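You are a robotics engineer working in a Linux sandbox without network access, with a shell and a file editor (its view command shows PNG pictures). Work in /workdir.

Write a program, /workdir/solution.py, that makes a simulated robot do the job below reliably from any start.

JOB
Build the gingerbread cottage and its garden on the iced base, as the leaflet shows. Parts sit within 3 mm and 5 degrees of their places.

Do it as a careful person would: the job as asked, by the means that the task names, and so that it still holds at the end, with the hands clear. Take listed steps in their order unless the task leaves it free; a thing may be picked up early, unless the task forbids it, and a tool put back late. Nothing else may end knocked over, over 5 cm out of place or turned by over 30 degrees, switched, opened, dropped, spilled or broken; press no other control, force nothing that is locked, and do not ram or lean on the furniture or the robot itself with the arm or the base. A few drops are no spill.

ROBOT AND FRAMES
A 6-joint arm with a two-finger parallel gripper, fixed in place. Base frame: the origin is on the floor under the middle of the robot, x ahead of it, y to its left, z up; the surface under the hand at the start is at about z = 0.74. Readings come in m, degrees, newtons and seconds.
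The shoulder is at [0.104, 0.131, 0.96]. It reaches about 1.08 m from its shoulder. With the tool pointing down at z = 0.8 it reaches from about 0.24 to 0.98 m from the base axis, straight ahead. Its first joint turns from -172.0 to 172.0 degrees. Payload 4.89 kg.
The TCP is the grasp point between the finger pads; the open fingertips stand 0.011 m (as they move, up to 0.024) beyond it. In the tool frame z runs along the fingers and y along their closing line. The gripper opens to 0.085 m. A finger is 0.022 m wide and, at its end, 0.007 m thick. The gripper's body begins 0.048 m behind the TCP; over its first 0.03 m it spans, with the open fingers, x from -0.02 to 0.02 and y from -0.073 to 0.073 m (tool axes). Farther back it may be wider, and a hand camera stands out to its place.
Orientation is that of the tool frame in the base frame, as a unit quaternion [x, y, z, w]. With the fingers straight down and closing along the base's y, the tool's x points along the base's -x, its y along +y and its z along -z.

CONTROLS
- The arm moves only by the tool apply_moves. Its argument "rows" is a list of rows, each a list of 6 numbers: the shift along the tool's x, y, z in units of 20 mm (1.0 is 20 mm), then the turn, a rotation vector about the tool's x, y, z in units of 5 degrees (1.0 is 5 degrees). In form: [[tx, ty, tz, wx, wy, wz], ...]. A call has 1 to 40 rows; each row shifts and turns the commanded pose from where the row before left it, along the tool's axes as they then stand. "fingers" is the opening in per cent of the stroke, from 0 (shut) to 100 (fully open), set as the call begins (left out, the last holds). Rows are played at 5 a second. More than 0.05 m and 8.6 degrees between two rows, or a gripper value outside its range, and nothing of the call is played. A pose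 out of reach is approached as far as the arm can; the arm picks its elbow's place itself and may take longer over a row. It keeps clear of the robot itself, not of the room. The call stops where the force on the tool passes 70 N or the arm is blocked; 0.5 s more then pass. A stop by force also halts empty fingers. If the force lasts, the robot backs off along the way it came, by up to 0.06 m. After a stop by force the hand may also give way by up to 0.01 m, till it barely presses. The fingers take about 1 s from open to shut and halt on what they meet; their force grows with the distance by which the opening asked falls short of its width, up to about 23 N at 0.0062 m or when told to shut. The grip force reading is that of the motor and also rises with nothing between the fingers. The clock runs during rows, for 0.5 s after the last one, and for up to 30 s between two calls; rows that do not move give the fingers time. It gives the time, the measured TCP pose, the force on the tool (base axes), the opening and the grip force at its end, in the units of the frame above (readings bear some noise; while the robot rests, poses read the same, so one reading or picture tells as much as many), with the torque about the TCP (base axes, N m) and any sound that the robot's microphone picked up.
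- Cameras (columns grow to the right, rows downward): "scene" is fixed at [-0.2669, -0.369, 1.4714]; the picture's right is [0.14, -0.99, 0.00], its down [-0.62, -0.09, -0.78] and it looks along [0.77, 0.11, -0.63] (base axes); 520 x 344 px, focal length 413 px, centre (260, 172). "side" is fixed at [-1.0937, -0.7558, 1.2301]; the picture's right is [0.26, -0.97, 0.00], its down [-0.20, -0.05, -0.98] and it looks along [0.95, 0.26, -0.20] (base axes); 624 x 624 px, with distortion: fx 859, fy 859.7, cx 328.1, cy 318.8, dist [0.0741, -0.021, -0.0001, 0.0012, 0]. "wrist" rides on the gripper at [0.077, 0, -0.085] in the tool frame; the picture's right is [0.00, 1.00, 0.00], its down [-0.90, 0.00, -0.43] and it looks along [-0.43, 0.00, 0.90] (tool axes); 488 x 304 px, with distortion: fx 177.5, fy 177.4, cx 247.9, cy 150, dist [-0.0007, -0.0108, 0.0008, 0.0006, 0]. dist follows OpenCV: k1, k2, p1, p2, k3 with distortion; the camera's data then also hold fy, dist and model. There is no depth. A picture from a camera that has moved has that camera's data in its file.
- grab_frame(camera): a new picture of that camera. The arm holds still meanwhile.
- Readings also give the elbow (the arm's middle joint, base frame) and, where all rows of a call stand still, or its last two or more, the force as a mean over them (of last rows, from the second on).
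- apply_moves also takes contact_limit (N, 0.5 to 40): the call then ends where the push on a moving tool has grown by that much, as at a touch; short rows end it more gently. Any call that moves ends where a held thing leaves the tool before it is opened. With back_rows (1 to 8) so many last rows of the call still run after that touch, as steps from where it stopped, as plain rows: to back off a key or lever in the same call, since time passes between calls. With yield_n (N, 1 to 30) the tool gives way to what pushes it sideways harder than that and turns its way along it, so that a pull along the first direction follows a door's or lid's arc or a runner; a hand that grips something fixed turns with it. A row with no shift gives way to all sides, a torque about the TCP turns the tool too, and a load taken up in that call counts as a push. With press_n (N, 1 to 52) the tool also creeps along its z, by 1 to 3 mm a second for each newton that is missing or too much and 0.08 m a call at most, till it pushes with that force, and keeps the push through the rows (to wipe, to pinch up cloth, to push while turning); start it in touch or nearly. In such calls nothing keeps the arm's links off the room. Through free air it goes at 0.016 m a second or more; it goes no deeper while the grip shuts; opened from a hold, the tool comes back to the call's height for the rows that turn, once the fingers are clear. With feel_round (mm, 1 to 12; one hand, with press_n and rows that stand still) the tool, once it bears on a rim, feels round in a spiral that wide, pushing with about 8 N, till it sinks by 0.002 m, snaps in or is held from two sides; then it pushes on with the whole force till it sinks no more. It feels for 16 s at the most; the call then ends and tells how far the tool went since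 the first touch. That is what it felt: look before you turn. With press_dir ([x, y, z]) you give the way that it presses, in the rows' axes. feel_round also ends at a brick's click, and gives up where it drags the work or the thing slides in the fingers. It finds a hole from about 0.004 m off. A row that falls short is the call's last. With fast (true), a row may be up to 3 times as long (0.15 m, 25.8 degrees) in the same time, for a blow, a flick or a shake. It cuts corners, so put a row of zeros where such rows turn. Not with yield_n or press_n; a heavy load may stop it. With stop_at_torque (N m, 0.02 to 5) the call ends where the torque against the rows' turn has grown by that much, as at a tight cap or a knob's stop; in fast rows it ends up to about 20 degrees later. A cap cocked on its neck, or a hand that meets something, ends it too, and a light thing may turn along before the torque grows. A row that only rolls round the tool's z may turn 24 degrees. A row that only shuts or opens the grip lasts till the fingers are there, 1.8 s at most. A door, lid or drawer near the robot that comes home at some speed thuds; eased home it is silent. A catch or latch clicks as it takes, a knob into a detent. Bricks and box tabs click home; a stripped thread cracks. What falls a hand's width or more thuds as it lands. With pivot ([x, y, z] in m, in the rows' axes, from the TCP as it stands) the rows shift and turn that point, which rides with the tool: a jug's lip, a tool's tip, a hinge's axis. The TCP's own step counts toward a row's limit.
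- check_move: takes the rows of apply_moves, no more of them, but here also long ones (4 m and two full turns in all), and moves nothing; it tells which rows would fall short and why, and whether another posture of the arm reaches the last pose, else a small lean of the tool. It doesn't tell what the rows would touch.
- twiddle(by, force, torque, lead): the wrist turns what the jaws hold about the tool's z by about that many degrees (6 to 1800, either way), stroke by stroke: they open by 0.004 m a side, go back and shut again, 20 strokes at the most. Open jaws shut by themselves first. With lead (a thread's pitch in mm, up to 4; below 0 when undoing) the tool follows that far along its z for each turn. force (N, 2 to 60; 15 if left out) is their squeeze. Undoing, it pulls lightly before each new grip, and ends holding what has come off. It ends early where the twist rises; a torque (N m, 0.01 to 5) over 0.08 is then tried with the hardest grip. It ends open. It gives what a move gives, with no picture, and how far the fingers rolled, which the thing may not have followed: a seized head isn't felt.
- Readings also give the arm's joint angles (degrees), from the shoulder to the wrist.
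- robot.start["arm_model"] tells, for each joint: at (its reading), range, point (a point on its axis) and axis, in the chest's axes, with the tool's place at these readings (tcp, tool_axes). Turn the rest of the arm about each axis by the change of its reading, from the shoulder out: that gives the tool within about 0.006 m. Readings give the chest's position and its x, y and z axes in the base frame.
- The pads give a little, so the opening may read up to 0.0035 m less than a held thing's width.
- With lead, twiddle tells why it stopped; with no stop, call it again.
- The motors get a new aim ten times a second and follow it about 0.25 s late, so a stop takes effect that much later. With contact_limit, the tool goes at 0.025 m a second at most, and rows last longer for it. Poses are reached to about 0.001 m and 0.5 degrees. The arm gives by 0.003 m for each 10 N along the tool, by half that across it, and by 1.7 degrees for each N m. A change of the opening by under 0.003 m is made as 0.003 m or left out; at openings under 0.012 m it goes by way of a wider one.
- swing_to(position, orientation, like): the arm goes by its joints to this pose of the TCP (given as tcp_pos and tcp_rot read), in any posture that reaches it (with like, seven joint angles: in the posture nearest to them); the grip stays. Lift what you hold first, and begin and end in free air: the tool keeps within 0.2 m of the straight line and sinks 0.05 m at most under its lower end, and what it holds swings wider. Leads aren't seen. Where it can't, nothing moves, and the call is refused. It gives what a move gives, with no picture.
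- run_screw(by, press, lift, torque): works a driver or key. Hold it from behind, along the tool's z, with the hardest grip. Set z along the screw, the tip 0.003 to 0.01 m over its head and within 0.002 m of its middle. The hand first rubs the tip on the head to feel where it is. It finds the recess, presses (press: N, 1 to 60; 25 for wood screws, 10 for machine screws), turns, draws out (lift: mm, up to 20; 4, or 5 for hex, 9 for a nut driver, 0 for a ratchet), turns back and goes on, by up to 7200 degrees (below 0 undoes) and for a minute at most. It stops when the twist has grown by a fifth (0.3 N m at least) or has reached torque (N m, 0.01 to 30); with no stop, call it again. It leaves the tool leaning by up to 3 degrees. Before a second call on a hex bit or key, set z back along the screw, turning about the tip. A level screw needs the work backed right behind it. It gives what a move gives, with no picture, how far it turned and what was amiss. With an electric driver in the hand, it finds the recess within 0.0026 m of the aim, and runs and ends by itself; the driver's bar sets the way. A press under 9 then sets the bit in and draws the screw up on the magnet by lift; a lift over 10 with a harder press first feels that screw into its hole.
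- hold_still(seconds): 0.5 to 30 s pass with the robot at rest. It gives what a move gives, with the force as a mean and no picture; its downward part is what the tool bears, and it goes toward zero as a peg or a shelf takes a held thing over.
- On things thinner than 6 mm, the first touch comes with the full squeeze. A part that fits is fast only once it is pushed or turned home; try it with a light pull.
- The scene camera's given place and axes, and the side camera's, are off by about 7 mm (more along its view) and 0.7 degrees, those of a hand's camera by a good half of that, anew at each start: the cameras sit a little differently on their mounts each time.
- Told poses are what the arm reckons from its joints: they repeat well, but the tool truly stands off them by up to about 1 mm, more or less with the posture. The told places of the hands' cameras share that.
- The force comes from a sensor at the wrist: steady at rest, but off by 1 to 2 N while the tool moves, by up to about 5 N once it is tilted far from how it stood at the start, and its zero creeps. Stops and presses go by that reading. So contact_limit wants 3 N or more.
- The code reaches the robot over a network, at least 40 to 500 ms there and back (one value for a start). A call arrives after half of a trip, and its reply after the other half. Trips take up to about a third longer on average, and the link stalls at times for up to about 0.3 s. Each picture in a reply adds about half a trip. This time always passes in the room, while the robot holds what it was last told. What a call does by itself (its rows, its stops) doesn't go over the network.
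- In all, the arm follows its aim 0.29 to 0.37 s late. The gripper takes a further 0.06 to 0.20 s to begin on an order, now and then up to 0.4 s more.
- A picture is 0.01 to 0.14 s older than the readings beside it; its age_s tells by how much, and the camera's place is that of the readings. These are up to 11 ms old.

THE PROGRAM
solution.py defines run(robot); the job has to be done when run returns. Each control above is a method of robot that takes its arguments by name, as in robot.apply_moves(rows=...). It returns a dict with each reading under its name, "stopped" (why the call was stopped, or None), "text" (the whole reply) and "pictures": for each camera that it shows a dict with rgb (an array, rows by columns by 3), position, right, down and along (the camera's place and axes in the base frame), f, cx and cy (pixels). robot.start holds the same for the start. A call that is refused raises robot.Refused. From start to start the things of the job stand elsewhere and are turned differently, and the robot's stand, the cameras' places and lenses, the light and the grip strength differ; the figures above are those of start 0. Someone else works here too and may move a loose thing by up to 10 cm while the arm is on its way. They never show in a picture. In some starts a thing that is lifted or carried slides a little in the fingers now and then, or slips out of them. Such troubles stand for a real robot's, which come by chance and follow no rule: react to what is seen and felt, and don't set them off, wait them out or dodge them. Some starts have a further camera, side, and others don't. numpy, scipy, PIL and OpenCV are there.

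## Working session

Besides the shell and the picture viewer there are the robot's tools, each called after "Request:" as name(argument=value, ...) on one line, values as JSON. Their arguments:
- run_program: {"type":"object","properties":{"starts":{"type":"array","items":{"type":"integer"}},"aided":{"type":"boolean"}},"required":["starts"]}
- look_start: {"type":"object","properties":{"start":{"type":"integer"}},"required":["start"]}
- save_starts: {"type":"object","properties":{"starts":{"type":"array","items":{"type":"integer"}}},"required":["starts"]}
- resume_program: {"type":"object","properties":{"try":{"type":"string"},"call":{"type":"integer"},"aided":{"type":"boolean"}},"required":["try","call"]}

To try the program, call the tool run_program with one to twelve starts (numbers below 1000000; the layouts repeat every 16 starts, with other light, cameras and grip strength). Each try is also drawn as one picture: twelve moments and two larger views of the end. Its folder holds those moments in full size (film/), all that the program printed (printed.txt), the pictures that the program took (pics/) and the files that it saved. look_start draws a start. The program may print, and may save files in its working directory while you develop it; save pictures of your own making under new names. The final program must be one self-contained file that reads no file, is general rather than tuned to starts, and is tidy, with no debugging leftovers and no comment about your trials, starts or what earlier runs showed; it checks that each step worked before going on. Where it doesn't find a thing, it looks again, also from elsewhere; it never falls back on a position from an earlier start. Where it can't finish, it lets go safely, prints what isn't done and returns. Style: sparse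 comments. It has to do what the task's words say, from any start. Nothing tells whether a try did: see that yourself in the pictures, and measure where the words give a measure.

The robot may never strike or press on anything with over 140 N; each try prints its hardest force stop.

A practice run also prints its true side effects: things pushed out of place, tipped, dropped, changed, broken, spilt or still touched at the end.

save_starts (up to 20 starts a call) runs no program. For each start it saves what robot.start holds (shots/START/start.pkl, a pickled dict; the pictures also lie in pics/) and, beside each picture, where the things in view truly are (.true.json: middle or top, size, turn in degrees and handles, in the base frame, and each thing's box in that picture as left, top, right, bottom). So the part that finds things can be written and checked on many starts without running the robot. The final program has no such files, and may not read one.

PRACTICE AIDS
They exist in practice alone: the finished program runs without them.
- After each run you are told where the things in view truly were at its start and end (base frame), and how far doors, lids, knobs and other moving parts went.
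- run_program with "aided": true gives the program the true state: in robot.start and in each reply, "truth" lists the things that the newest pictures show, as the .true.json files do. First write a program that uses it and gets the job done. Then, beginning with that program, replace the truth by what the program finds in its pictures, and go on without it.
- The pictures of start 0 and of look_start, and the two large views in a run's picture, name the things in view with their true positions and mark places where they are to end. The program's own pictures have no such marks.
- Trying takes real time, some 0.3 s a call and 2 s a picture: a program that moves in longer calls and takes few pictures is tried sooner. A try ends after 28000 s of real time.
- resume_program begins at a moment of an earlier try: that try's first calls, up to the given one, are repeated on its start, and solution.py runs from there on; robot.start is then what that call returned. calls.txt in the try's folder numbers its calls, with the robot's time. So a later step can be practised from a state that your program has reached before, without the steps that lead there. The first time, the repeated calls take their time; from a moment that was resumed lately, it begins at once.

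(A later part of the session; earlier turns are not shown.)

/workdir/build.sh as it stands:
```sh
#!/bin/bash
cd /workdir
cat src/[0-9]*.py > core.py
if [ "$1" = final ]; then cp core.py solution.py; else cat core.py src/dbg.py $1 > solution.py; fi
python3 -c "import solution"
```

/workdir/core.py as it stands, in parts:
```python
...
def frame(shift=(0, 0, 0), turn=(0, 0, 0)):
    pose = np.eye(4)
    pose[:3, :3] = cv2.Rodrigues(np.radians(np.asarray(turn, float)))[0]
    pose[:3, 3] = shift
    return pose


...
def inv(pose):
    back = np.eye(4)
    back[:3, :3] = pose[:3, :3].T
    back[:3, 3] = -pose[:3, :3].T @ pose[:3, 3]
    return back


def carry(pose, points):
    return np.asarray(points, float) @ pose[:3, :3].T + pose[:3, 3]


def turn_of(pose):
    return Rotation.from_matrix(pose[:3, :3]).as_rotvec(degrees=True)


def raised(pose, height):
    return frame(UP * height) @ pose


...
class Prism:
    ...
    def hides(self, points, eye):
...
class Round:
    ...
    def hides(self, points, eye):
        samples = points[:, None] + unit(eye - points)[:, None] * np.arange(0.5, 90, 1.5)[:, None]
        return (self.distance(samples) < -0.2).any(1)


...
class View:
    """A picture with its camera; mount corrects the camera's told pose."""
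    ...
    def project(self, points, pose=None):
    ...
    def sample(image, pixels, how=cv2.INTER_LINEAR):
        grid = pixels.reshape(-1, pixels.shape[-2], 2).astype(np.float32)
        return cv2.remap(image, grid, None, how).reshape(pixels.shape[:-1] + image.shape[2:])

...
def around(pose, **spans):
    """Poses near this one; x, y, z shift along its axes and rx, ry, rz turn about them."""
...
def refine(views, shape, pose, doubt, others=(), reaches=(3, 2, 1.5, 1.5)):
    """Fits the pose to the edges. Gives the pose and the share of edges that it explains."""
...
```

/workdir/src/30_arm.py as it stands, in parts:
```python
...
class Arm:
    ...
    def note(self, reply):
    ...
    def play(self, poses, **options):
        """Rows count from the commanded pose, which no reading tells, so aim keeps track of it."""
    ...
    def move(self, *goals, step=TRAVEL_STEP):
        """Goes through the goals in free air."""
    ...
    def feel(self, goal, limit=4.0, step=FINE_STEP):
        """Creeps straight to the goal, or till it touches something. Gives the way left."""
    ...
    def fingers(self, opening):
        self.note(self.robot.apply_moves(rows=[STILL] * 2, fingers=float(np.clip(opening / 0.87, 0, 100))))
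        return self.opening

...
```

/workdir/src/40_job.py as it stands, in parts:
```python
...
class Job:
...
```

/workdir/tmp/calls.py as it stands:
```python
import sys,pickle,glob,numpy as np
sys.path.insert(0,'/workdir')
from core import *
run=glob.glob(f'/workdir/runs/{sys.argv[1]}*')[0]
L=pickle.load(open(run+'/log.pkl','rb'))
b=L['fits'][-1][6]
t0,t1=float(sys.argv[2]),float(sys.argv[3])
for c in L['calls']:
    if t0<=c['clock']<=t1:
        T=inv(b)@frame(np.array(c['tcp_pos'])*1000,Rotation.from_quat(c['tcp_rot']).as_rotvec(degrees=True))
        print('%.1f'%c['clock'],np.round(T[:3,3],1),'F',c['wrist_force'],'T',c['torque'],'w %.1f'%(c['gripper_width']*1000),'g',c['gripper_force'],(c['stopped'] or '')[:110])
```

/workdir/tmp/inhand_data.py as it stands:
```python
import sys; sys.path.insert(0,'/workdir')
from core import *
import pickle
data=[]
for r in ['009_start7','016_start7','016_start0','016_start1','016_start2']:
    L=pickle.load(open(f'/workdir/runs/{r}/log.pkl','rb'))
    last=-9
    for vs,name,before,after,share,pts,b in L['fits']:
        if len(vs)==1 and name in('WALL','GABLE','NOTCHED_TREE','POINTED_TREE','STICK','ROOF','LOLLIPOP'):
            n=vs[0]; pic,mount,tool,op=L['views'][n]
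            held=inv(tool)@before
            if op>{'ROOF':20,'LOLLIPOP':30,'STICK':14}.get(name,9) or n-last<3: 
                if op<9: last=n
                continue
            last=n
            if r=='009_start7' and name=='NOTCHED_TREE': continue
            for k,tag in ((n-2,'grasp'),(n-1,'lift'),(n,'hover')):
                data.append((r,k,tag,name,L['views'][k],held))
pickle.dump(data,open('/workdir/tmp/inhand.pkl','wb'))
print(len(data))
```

```bash
cd /workdir && python3 tmp/calls.py 018_start6 150 200 | cut -c1-120; grep -A7 "fetch_stick" runs/018_start2/printed.txt | tail -3; grep " T " runs/018_start2/printed.txt | sed -n 31,35p; grep " T " runs/018_start0/printed.txt | sed -n 31,35p; python3 tmp/fits.py 018:6 v36 v37 v42 v43 v45 v50
```

```text
152.6 [-299.8   40.8  101. ] F [0.6, -0.2, 0.3] T [0.02, 0.09, 0.02] w 22.2 g 0.0 
154.0 [-299.8   40.8  101.3] F [0.8, -0.3, 0.7] T [0.04, 0.11, 0.01] w 22.2 g 0.0 
155.7 [-299.5   39.7  101.5] F [0.5, -0.1, 0.4] T [0.03, 0.1, 0.01] w 6.6 g 17.5 
158.3 [-299.7   39.8  127.6] F [0.7, 0.1, -1.2] T [-0.02, 0.12, 0.0] w 6.6 g 17.8 
162.0 [-30.3   4.  192.5] F [1.0, -0.6, -0.1] T [0.1, 0.14, 0.01] w 6.6 g 17.6 
164.9 [-30.2   4.7 166.9] F [0.8, -0.8, -0.3] T [0.12, 0.13, 0.01] w 6.6 g 17.7 
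168.4 [-288.8   38.1  147.3] F [-0.5, -0.3, -0.3] T [0.04, -0.06, 0.0] w 3.5 g 0.1 stopped in row 10: the held thing lef
169.9 [-288.7   38.1  197.5] F [1.0, -0.7, -0.3] T [0.1, 0.15, -0.01] w 3.5 g 0.0 
172.8 [-288.7   38.1  197.4] F [0.5, -0.5, -0.2] T [0.08, 0.06, -0.01] w 78.4 g 0.0 
178.6 [260.8 -46.9 171.1] F [1.5, -0.2, 0.4] T [0.03, 0.21, 0.02] w 78.4 g 0.1 
182.2 [260.7 -46.8 171.1] F [1.4, -0.6, 0.0] T [0.08, 0.22, 0.01] w 39.8 g 0.1 
184.4 [ 238.1 -113.3   78.3] F [0.5, -0.2, 0.6] T [0.03, 0.07, 0.02] w 39.8 g 0.1 
186.2 [ 238.3 -113.2   55.2] F [0.7, -0.8, 1.2] T [0.12, 0.11, 0.01] w 39.8 g 0.0 
188.2 [ 238.  -113.4   32.7] F [0.3, -0.5, 0.9] T [0.07, 0.03, 0.0] w 39.8 g 0.1 
190.3 [ 238.  -113.4   32.9] F [0.4, -0.5, 0.8] T [0.08, 0.01, 0.03] w 18.3 g 6.9 
193.0 [ 237.7 -113.4   67.6] F [0.0, -1.1, -1.1] T [0.15, 0.02, -0.01] w 18.3 g 7.1 
195.4 [ 93.6 -50.   98.3] F [-0.8, -0.6, 0.0] T [0.07, -0.13, 0.0] w 14.4 g 0.0 stopped in row 6: the held thing left th
196.9 [ 93.1 -50.  148.6] F [0.7, 0.0, -0.4] T [0.01, 0.09, -0.01] w 14.4 g 0.1 
199.6 [ 93.2 -49.9 148.5] F [0.9, -0.2, -0.5] T [0.03, 0.14, -0.01] w 78.4 g 0.1 
   T  v55 t=267 intool [ 1.1 -0.  20.1] board [355. -42.  51.] yaw -135.0 tilt 6 g 14.0
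   T  v56 t=271 intool [ 0.1  0.1 19.6] board [-29.   4. 112.] yaw -135.0 tilt 8 g 13.5
   T  v57 t=274 intool [ 0.3  0.2 20.3] board [-29.   4.  86.] yaw -135.0 tilt 8 g 12.9
   T  v54 t=265 intool [ 0.5 -0.4 20. ] board [356. -41.  21.] yaw -135.0 tilt 6 g 13.4
   T  v55 t=267 intool [ 1.1 -0.  20.1] board [355. -42.  51.] yaw -135.0 tilt 6 g 14.0
   T  v56 t=271 intool [ 0.1  0.1 19.6] board [-29.   4. 112.] yaw -135.0 tilt 8 g 13.5
   T  v57 t=274 intool [ 0.3  0.2 20.3] board [-29.   4.  86.] yaw -135.0 tilt 8 g 12.9
   T  v58 t=278 intool [ 0.7  0.  20.2] board [356. -41.  66.] yaw -135.0 tilt 8 g 13.4
   T  v54 t=230 intool [ 1.3  1.  20.3] board [354. -44.  21.] yaw -135.0 tilt 6 g 8.9
   T  v55 t=232 intool [ 1.3  0.7 20.1] board [354. -44.  51.] yaw -135.0 tilt 6 g 9.3
   T  v56 t=236 intool [ 2.   0.2 19.8] board [-30.   2. 112.] yaw -135.0 tilt 6 g 9.5
   T  v57 t=238 intool [ 1.7  0.2 20.9] board [-29.   3.  87.] yaw -135.0 tilt 6 g 9.2
   T  v58 t=242 intool [ 1.3  0.4 20.1] board [355. -43.  66.] yaw -135.0 tilt 6 g 9.6
```

View /workdir/runs/018_start6/film.png

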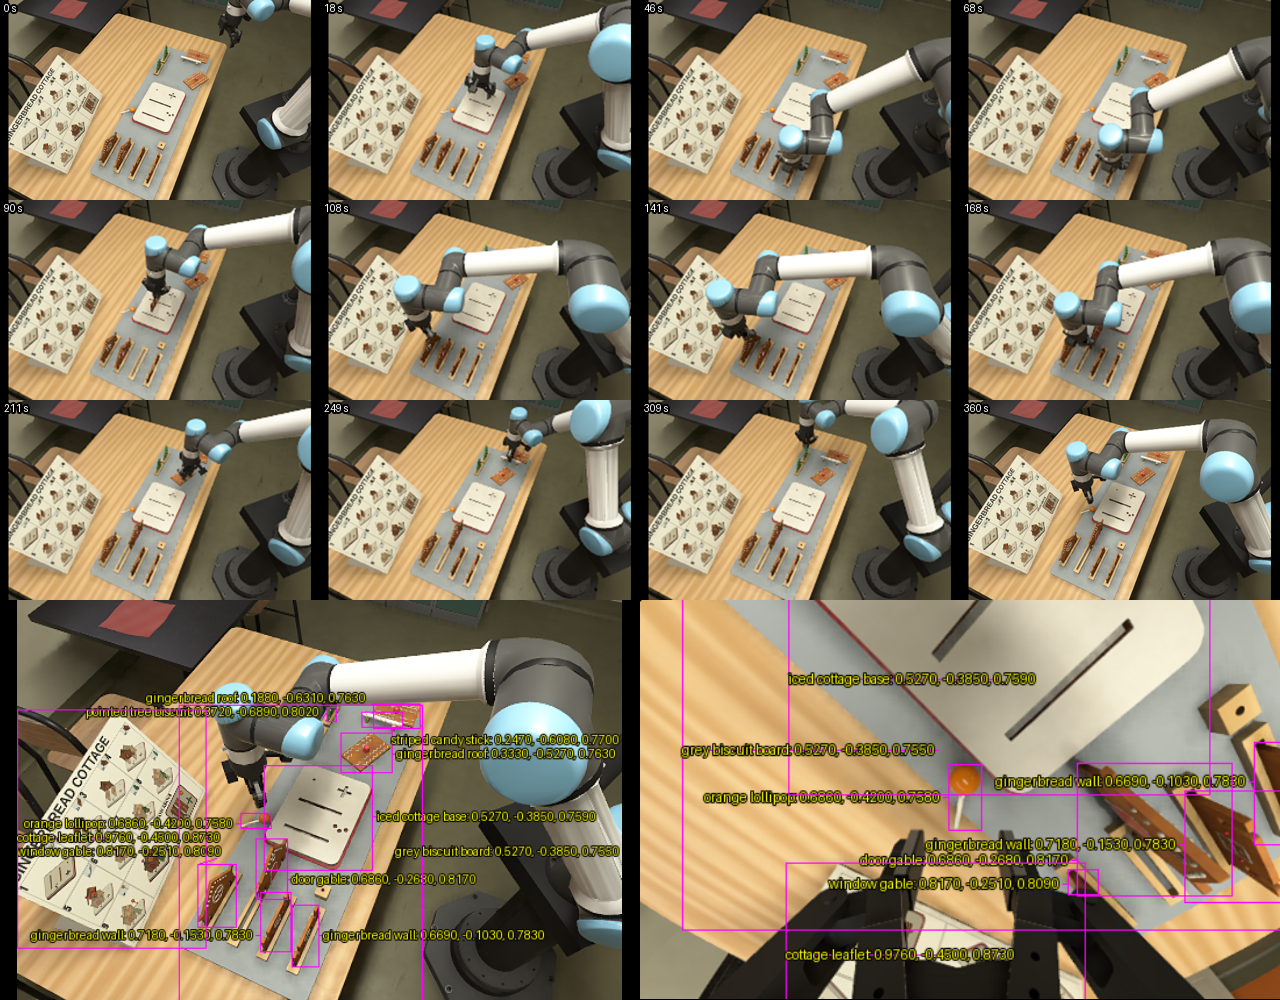

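```bash
cd /workdir && tail -9 runs/016_start0/calls.txt; cat > tmp/exp5.py <<'EOF'

def _run(robot):
    job = Job(robot); arm = job.arm
    def tell(tag):
        r = robot.grab_frame(camera='wrist')
        ts = [t for t in r['truth'] if 'wall' in t['name']] if isinstance(r['truth'], list) else [t for t in r['truth']['things'] if 'wall' in t['name']]
        t = min(ts, key=lambda t: np.linalg.norm(np.array(t['centre']) * 1000 - arm.tool[:3, 3]))
        print(tag, 't=%.1f' % arm.reply['clock'], t['centre'], t['tilt'], 'tcp', np.round(arm.tool[:3, 3], 1), 'w %.1f g %.1f' % (arm.opening, arm.squeeze), arm.force, arm.stopped)
    print(arm.reply['clock'])
    arm.play([raised(arm.aim, -22)])
    arm.fingers(4)
    tell('grip')
    g = arm.aim
    for k in range(6):
        arm.play([raised(g, h) for h in (5, 10, 15, 20, 26, 26)]); tell('up')
        arm.note(robot.hold_still(seconds=3)); tell('wait')
        if arm.opening < 5.5: break
        arm.feel(g, 3); tell('down')
        arm.fingers(14); arm.move(g); arm.fingers(4)
EOF
./build.sh tmp/exp5.py
```

```text
42 70.2 s grab_frame
43 72.8 s apply_moves
44 72.8 s grab_frame
45 74.2 s apply_moves
46 76.2 s apply_moves
47 77.3 s apply_moves
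48 79.5 s apply_moves
49 79.6 s grab_frame
50 82.3 s apply_moves
```

Request:
resume_program(try="016_start0", call=47, aided=true)

```text
start 0: the program ran to its end; ended at 154 s after 57 calls; force stops 0; side effects: cottage wall is still touched; picture: runs/019_start0/film.png
truly, at the start (base frame, m): gingerbread wall middle [0.668, -0.032, 0.783], turned -135.0 degrees; gingerbread wall middle [0.718, -0.081, 0.783], turned -135.0 degrees; door gable middle [0.767, -0.131, 0.809], turned -135.0 degrees; window gable middle [0.817, -0.18, 0.809], turned -135.0 degrees; gingerbread roof middle [0.293, -0.421, 0.763], turned -45.0 degrees; gingerbread roof middle [0.364, -0.491, 0.763], turned -45.0 degrees; striped candy stick middle [0.247, -0.537, 0.77], turned -135.0 degrees; notched tree biscuit middle [0.442, -0.548, 0.791], turned -135.0 degrees; pointed tree biscuit middle [0.371, -0.619, 0.802], turned -135.0 degrees; orange lollipop middle [0.761, -0.284, 0.754], turned 11.0 degrees; iced cottage base middle [0.527, -0.315, 0.759], turned -135.0 degrees; grey biscuit board middle [0.527, -0.315, 0.755], turned -135.0 degrees
truly, at the end (base frame, m): gingerbread wall middle [0.582, -0.267, 0.791], turned 135.0 degrees; gingerbread wall middle [0.717, -0.082, 0.783], turned -135.0 degrees; door gable middle [0.767, -0.131, 0.809], turned -135.0 degrees; window gable middle [0.817, -0.18, 0.809], turned -135.0 degrees; gingerbread roof middle [0.293, -0.421, 0.763], turned -45.0 degrees; gingerbread roof middle [0.364, -0.491, 0.763], turned -45.0 degrees; striped candy stick middle [0.247, -0.537, 0.77], turned -135.0 degrees; notched tree biscuit middle [0.442, -0.548, 0.791], turned -135.0 degrees; pointed tree biscuit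 middle [0.371, -0.619, 0.802], turned -135.0 degrees; orange lollipop middle [0.761, -0.284, 0.754], turned 11.0 degrees; grey biscuit board middle [0.527, -0.315, 0.755], turned -135.0 degrees; iced cottage base middle [0.527, -0.315, 0.759], turned -135.0 degrees; pump spring middle [0.721, -0.163, 0.486], turned -135.0 degrees; steel valve ball middle [0.661, -0.223, 0.476], turned -135.0 degrees; cottage leaflet middle [0.945, -0.389, 0.873], turned -135.0 degrees; pump lid middle [0.852, -0.216, 0.47], turned -135.0 degrees
77.3
grip t=80.5 [0.718, -0.082, 0.783] 0 tcp [719.2 -81.6 793.8] w 6.8 g 20.0 [ 0.63 -0.36  0.72] None
up t=83.2 [0.718, -0.082, 0.783] 0 tcp [719.4 -81.6 820.3] w 6.8 g 10.3 [ 0.7 -0.7  0. ] None
wait t=86.9 [0.718, -0.082, 0.783] 0 tcp [719.4 -81.6 820.3] w 6.8 g 10.4 [ 0.38 -0.89  0.26] None
  feel left 26.30 [ -0.03  -0.21 -26.3 ] stop [ 0.5 -0.8  0.2] w 6.8
down t=88.0 [0.718, -0.082, 0.783] 0 tcp [719.4 -81.7 820.3] w 6.8 g 10.0 [ 0.5 -0.8  0.2] stopped in row 2: the force on the tool changed by as much as was asked; the commanded pose now lies on the row's line, as far along as the tool got
up t=94.0 [0.717, -0.083, 0.809] 0 tcp [719.5 -81.5 820. ] w 6.8 g 19.4 [0.  0.4 0.6] None
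wait t=97.6 [0.717, -0.083, 0.809] 0 tcp [719.4 -81.5 819.9] w 6.8 g 18.7 [0.13 0.27 0.55] None
  feel left 0.00 [ 0.14  0.14 -0.1 ]  [ 0.3 -0.5 -0.2] w 6.8
down t=100.3 [0.717, -0.083, 0.783] 0 tcp [719.1 -81.6 794.1] w 6.8 g 19.3 [ 0.3 -0.5 -0.2] None
up t=106.6 [0.717, -0.083, 0.809] 0 tcp [719.2 -81.8 819.8] w 6.8 g 18.8 [ 0.2 -0.3  0.1] None
wait t=110.2 [0.717, -0.083, 0.809] 0 tcp [719.2 -81.8 819.7] w 6.8 g 18.7 [ 0.29 -0.13  0.01] None
  feel left 0.00 [ 0.07 -0.21  0.2 ]  [ 0.5 -0.1  0.7] w 6.8
down t=112.9 [0.717, -0.083, 0.783] 0 tcp [719.4 -81.8 793.8] w 6.8 g 19.0 [ 0.5 -0.1  0.7] None
up t=119.0 [0.717, -0.083, 0.809] 0 tcp [719.1 -81.7 819.6] w 6.8 g 20.0 [0.4 0.  0. ] None
wait t=122.6 [0.717, -0.083, 0.809] 0 tcp [719.  -81.7 819.4] w 6.8 g 20.0 [ 0.35 -0.09 -0.19] None
  feel left 0.00 [ 0.43 -0.28  0.1 ]  [ 0.5 -0.5  0.5] w 6.8
down t=125.3 [0.717, -0.083, 0.783] 0 tcp [719.2 -82.1 793.9] w 6.8 g 20.0 [ 0.5 -0.5  0.5] None
up t=131.4 [0.717, -0.082, 0.809] 0 tcp [719.1 -81.3 819.9] w 6.8 g 19.8 [-0.1 -0.2  0.3] None
wait t=135.1 [0.717, -0.082, 0.809] 0 tcp [719.1 -81.3 819.8] w 6.8 g 19.2 [-0.15 -0.14  0.36] None
  feel left 0.00 [-0.    0.14  0.2 ]  [0.8 0.  1.4] w 6.8
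down t=137.7 [0.717, -0.082, 0.783] 0 tcp [719.2 -81.5 793.8] w 6.8 g 20.1 [0.8 0.  1.4] None
up t=144.0 [0.717, -0.082, 0.809] 0 tcp [718.9 -81.3 820. ] w 6.8 g 19.5 [ 0.5 -0.4 -0.1] None
wait t=147.7 [0.717, -0.082, 0.809] 0 tcp [718.9 -81.2 819.8] w 6.8 g 19.1 [ 0.56 -0.38 -0.13] None
  feel left 0.00 [-0.    0.57 -0.1 ]  [ 0.3 -0.7  0.7] w 6.8
down t=150.3 [0.717, -0.082, 0.783] 0 tcp [718.9 -81.2 794.1] w 6.8 g 19.2 [ 0.3 -0.7  0.7] None
END t=154 cpu 1 views 0
```

```bash
cd /workdir && cat >> tmp/inhand_data.py <<'EOF'
import glob
real=[]
for r in sorted(glob.glob('/workdir/runs/018_*')):
    L=pickle.load(open(r+'/log.pkl','rb'))
    first=None
    for k,(v,h,t) in enumerate(zip(L['views'],L['held'],L['truth'])):
        if h is None: first=None; continue
        ts=t['things'] if isinstance(t,dict) else t
        ts=[q for q in ts if h[0].split()[-1] in q['name']]
        q=min(ts,key=lambda q:np.linalg.norm(np.array(q['centre'])*1000-v[2][:3,3]))
        c=carry(inv(v[2]),np.array(q['centre'])*1000)
        if first is None: first=c; j=0
        j+=1
        real.append((r[-10:],k,j,h[2],v,h[1],c-first))
pickle.dump(real,open('/workdir/tmp/inhand2.pkl','wb')); print(len(real))
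EOF
python3 tmp/inhand_data.py
cat > tmp/track2.py <<'EOF'
import sys; sys.path.insert(0,'/workdir')
from core import *
import core, pickle, time
def rim_score(view, prism, poses, W):
    middle = poses[len(poses)//2]
    eye = carry(inv(middle), view.eye)
    corners = np.insert(prism.outline, 1, 0, axis=1)
    corners = corners[~prism.hides(corners, eye)]
    rungs = corners[:, None] + np.outer([-1.5, 0, 1.5], [0, 1, 0])
    pixels = view.project(rungs.reshape(-1, 3) @ poses[:, :3, :3].transpose(0, 2, 1) + poses[:, None, :3, 3])
    above, below = (view.sample(view.rgb, pixels + (0, k)).reshape(len(poses), -1, 3, 3).mean(2) + 12 for k in (-W['d'], W['d']))
    change = np.log(above / below)
    strength = np.sqrt((change ** 2).mean(2))
    score = W['in'] * (strength / (strength + W['h2'])).sum(1)
    rows = pixels[len(poses)//2, ::3, 1]
    pale = np.log(above.min(2) / above.max(2)) - np.log(below.min(2) / below.max(2))
    for end, sign in ((rows.argmin(), 1), (rows.argmax(), -1)):
        v = np.maximum(sign * (W['b'] * change[:, end, 2] + pale[:, end]), 0)
        score += W['sil'] * v / (v + W['h'])
    return score
def track(view, prism, held, W, pivot):
    g = view.tool @ frame((0, 0, 12))
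    poses = around(g, z=(24, 0.25), ry=(pivot, 0.25))
    moves = inv(g) @ poses
    ok = (moves[:, 2, 3] > -14)
    poses = poses @ inv(g) @ view.tool @ held
    sc = rim_score(view, prism, poses, W) - W['pz'] * abs(moves[:, 2, 3]) - W['pr'] * abs(np.degrees(moves[:, 0, 2])) - 9 * ~ok
    return sc.max(), poses[sc.argmax()]
if __name__=='__main__':
    W=dict(sil=3,h=0.5,h2=0.2,pz=0.01,pr=0.05,d=0.8,b=0.5); W['in']=1
    for a in sys.argv[2:]: k,v=a.split('='); W[k]=float(v)
    pivot=float(sys.argv[1])
    rng=np.random.default_rng(0); E={}
    data=[(r,k,tag,name,v,held,np.zeros(3)) for r,k,tag,name,v,held in pickle.load(open('/workdir/tmp/inhand.pkl','rb')) if tag=='hover']
    data+=[(r,k,'base',n,v,h,c) for r,k,j,n,v,h,c in pickle.load(open('/workdir/tmp/inhand2.pkl','rb')) if j in(3,4)]
    data+=[(r,k,'rack',n,v,h,c) for r,k,j,n,v,h,c in pickle.load(open('/workdir/tmp/inhand2.pkl','rb')) if j in(2,5)]
    for r,k,tag,name,v,held,c in data:
        if name in('ROOF','STICK','LOLLIPOP'): continue
        view=View(*v); prism=getattr(core,name)
        if c[2]>1.8: held=frame((0,0,c[2]))@held
        g=frame((0,0,12))
        h0=g@frame((0,0,rng.uniform(-11,3)),(0,rng.uniform(-1,1)*pivot*0.6,0))@inv(g)@held
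        pose,_=refine([view],prism,view.tool@h0,(0,0.5,0,0.5,0,0.5)); h0=inv(view.tool)@pose
        sc,p=track(view,prism,h0,W,pivot)
        d=inv(view.tool@held)@p
        E.setdefault((name,tag),[]).append((d[0,3],d[2,3],turn_of(d)[1],sc,r,k))
    for k,v in sorted(E.items()):
        a=np.array([e[:4] for e in v]); bad=[e for e in v if abs(e[0])>1.5 or abs(e[1])>1.6]
        print(k,len(v),'med',np.round(np.median(a,0),2),'mad',np.round(np.median(abs(a-np.median(a,0)),0),2),'minscore %.1f'%a[:,3].min(),' '.join('[%.1f %.1f %.1f s%.1f %s v%d]'%(*e[:4],e[4][-6:],e[5]) for e in bad[:5]),len(bad))
EOF
python3 tmp/track2.py 0 > tmp/o1.txt & python3 tmp/track2.py 7 > tmp/o2.txt; wait; cat tmp/o1.txt; echo; cat tmp/o2.txt
```

```text
96
266
('GABLE', 'base') 24 med [ 0.    0.2  -0.    6.15] mad [0.   0.38 0.   0.33] minscore 4.3 [-0.0 -1.8 0.0 s6.2 start5 v29] 1
('GABLE', 'hover') 8 med [ 0.   -7.84  0.    5.75] mad [0.01 1.46 0.   0.18] minscore 5.2 [0.0 -8.9 0.0 s5.2 start7 v28] [-0.0 -9.7 -0.0 s5.8 start7 v28] [0.0 -8.1 0.0 s5.3 start1 v28] [-0.0 -8.8 0.0 s5.8 start2 v28] [-0.0 -7.6 -0.0 s6.2 start2 v35] 5
('GABLE', 'rack') 23 med [-0.    0.08  0.    5.53] mad [0.   0.36 0.   0.39] minscore 4.2 [0.0 -5.7 -0.0 s4.4 start4 v30] [-0.1 -13.5 -0.0 s5.5 start6 v30] [0.0 2.6 0.0 s5.4 start8 v27] 3
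('NOTCHED_TREE', 'base') 12 med [0.   0.91 0.   5.31] mad [0.   0.82 0.   0.13] minscore 5.0 [-0.0 1.6 0.0 s5.0 start2 v63] [-0.0 2.0 -0.0 s5.4 start4 v59] [-0.0 2.1 0.0 s5.2 start4 v60] 3
('NOTCHED_TREE', 'hover') 1 med [ 0.    7.3  -0.    6.17] mad [0. 0. 0. 0.] minscore 6.2 [0.0 7.3 -0.0 s6.2 start7 v60] 1
('NOTCHED_TREE', 'rack') 12 med [-0.    0.42  0.    5.36] mad [0.   0.49 0.   0.33] minscore 5.0 [-0.0 2.4 0.0 s5.0 start4 v61] 1
('POINTED_TREE', 'base') 12 med [-0.   -0.78 -0.    4.97] mad [0.   0.53 0.   0.18] minscore 4.2  0
('POINTED_TREE', 'hover') 2 med [ 0.   -1.   -0.    4.64] mad [0.   0.39 0.   0.29] minscore 4.3  0
('POINTED_TREE', 'rack') 12 med [ 0.   -0.42 -0.    4.78] mad [0.   0.27 0.   0.26] minscore 4.3  0
('WALL', 'base') 24 med [ 0.   -0.15 -0.    7.7 ] mad [0.   0.39 0.   0.46] minscore 6.4  0
('WALL', 'hover') 9 med [ 0.  -0.   0.   7.7] mad [0.   0.6  0.   0.17] minscore 5.9 [0.0 2.8 0.0 s7.6 start7 v14] 1
('WALL', 'rack') 24 med [ 0.   -0.35  0.    6.28] mad [0.   0.26 0.   0.67] minscore 5.3  0

('GABLE', 'base') 24 med [-1.07 -0.19  0.68  6.01] mad [0.8  0.95 0.55 0.3 ] minscore 5.3 [-4.0 2.2 3.2 s5.7 start0 v28] [-5.0 -11.6 3.2 s6.1 start0 v29] [-7.0 -12.3 4.5 s6.4 start0 v35] [-6.8 -12.2 4.4 s5.9 start0 v36] [-2.2 1.6 1.7 s5.7 start2 v28] 12
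('GABLE', 'hover') 8 med [ -3.46 -11.34   2.23   6.16] mad [1.63 1.6  1.06 0.22] minscore 5.7 [-4.8 -13.0 3.0 s6.0 start7 v28] [-4.6 -12.4 3.1 s5.9 start7 v35] [-3.5 -12.9 2.2 s6.4 start7 v28] [-3.4 -11.0 2.2 s6.4 start1 v28] [-6.1 -11.7 3.9 s6.2 start1 v35] 6
('GABLE', 'rack') 23 med [-0.02  0.2   0.01  5.77] mad [0.65 0.69 0.56 0.39] minscore 4.4 [-6.0 4.6 4.7 s5.0 start0 v34] [-3.7 -9.6 2.2 s5.2 start0 v37] [-6.0 -12.3 3.9 s6.1 start2 v37] [-0.7 1.9 0.9 s5.0 start4 v27] [5.3 -0.6 -3.3 s6.4 start4 v30] 10
('NOTCHED_TREE', 'base') 12 med [-3.08  0.04  3.3   6.46] mad [0.73 0.58 0.73 0.35] minscore 5.8 [-3.7 -0.2 4.0 s5.8 start0 v63] [-4.0 -0.8 3.8 s6.0 start0 v64] [-3.2 0.5 3.0 s6.4 start2 v63] [-2.4 1.2 2.6 s6.4 start2 v64] [-4.1 0.6 4.4 s7.3 start4 v59] 12
('NOTCHED_TREE', 'hover') 1 med [ 0.48  7.06 -0.6   6.31] mad [0. 0. 0. 0.] minscore 6.3 [0.5 7.1 -0.6 s6.3 start7 v60] 1
('NOTCHED_TREE', 'rack') 12 med [-2.04  0.23  2.29  5.94] mad [0.74 0.35 0.98 0.3 ] minscore 5.4 [-1.9 -0.1 1.8 s6.0 start0 v65] [-3.2 0.9 3.1 s6.6 start2 v65] [-3.2 1.1 4.2 s5.4 start4 v58] [-3.7 0.7 3.7 s6.3 start4 v61] [-2.2 0.6 2.8 s5.7 start5 v62] 8
('POINTED_TREE', 'base') 12 med [-1.65 -0.92  1.15  5.57] mad [0.26 0.59 0.2  0.14] minscore 5.4 [-2.6 -1.4 1.5 s5.8 start0 v70] [-2.2 -1.0 1.6 s5.5 start0 v71] [-1.8 -0.0 1.3 s5.7 start2 v70] [-1.6 0.2 1.3 s5.4 start4 v66] [-1.7 -0.6 1.0 s5.5 start4 v67] 8
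('POINTED_TREE', 'hover') 2 med [ 2.64 -1.5  -1.75  4.88] mad [3.82 0.4  2.16 0.04] minscore 4.8 [6.5 -1.1 -3.9 s4.9 start7 v67] [-1.2 -1.9 0.4 s4.8 start7 v67] 2
('POINTED_TREE', 'rack') 12 med [-0.88 -0.24  0.51  4.88] mad [0.3  0.23 0.22 0.13] minscore 4.6 [-1.8 -0.1 1.1 s5.0 start0 v69] [-1.7 -0.5 1.1 s4.8 start0 v72] [-1.7 -0.2 1.0 s4.6 start2 v69] 3
('WALL', 'base') 24 med [-0.43 -0.25  0.49  7.82] mad [0.24 0.29 0.27 0.59] minscore 6.9 [3.2 20.9 -3.6 s6.9 start4 v21] 1
('WALL', 'hover') 9 med [-0.33 -0.09  0.31  7.92] mad [0.36 0.51 0.37 0.49] minscore 7.4 [-0.7 2.1 0.7 s7.7 start7 v14] 1
('WALL', 'rack') 24 med [ 0.57  0.05 -0.55  6.78] mad [0.6  0.36 0.57 0.74] minscore 5.8 [-0.8 -1.7 0.9 s6.7 start2 v23] [2.3 1.5 -2.9 s6.0 start4 v16] 2
```

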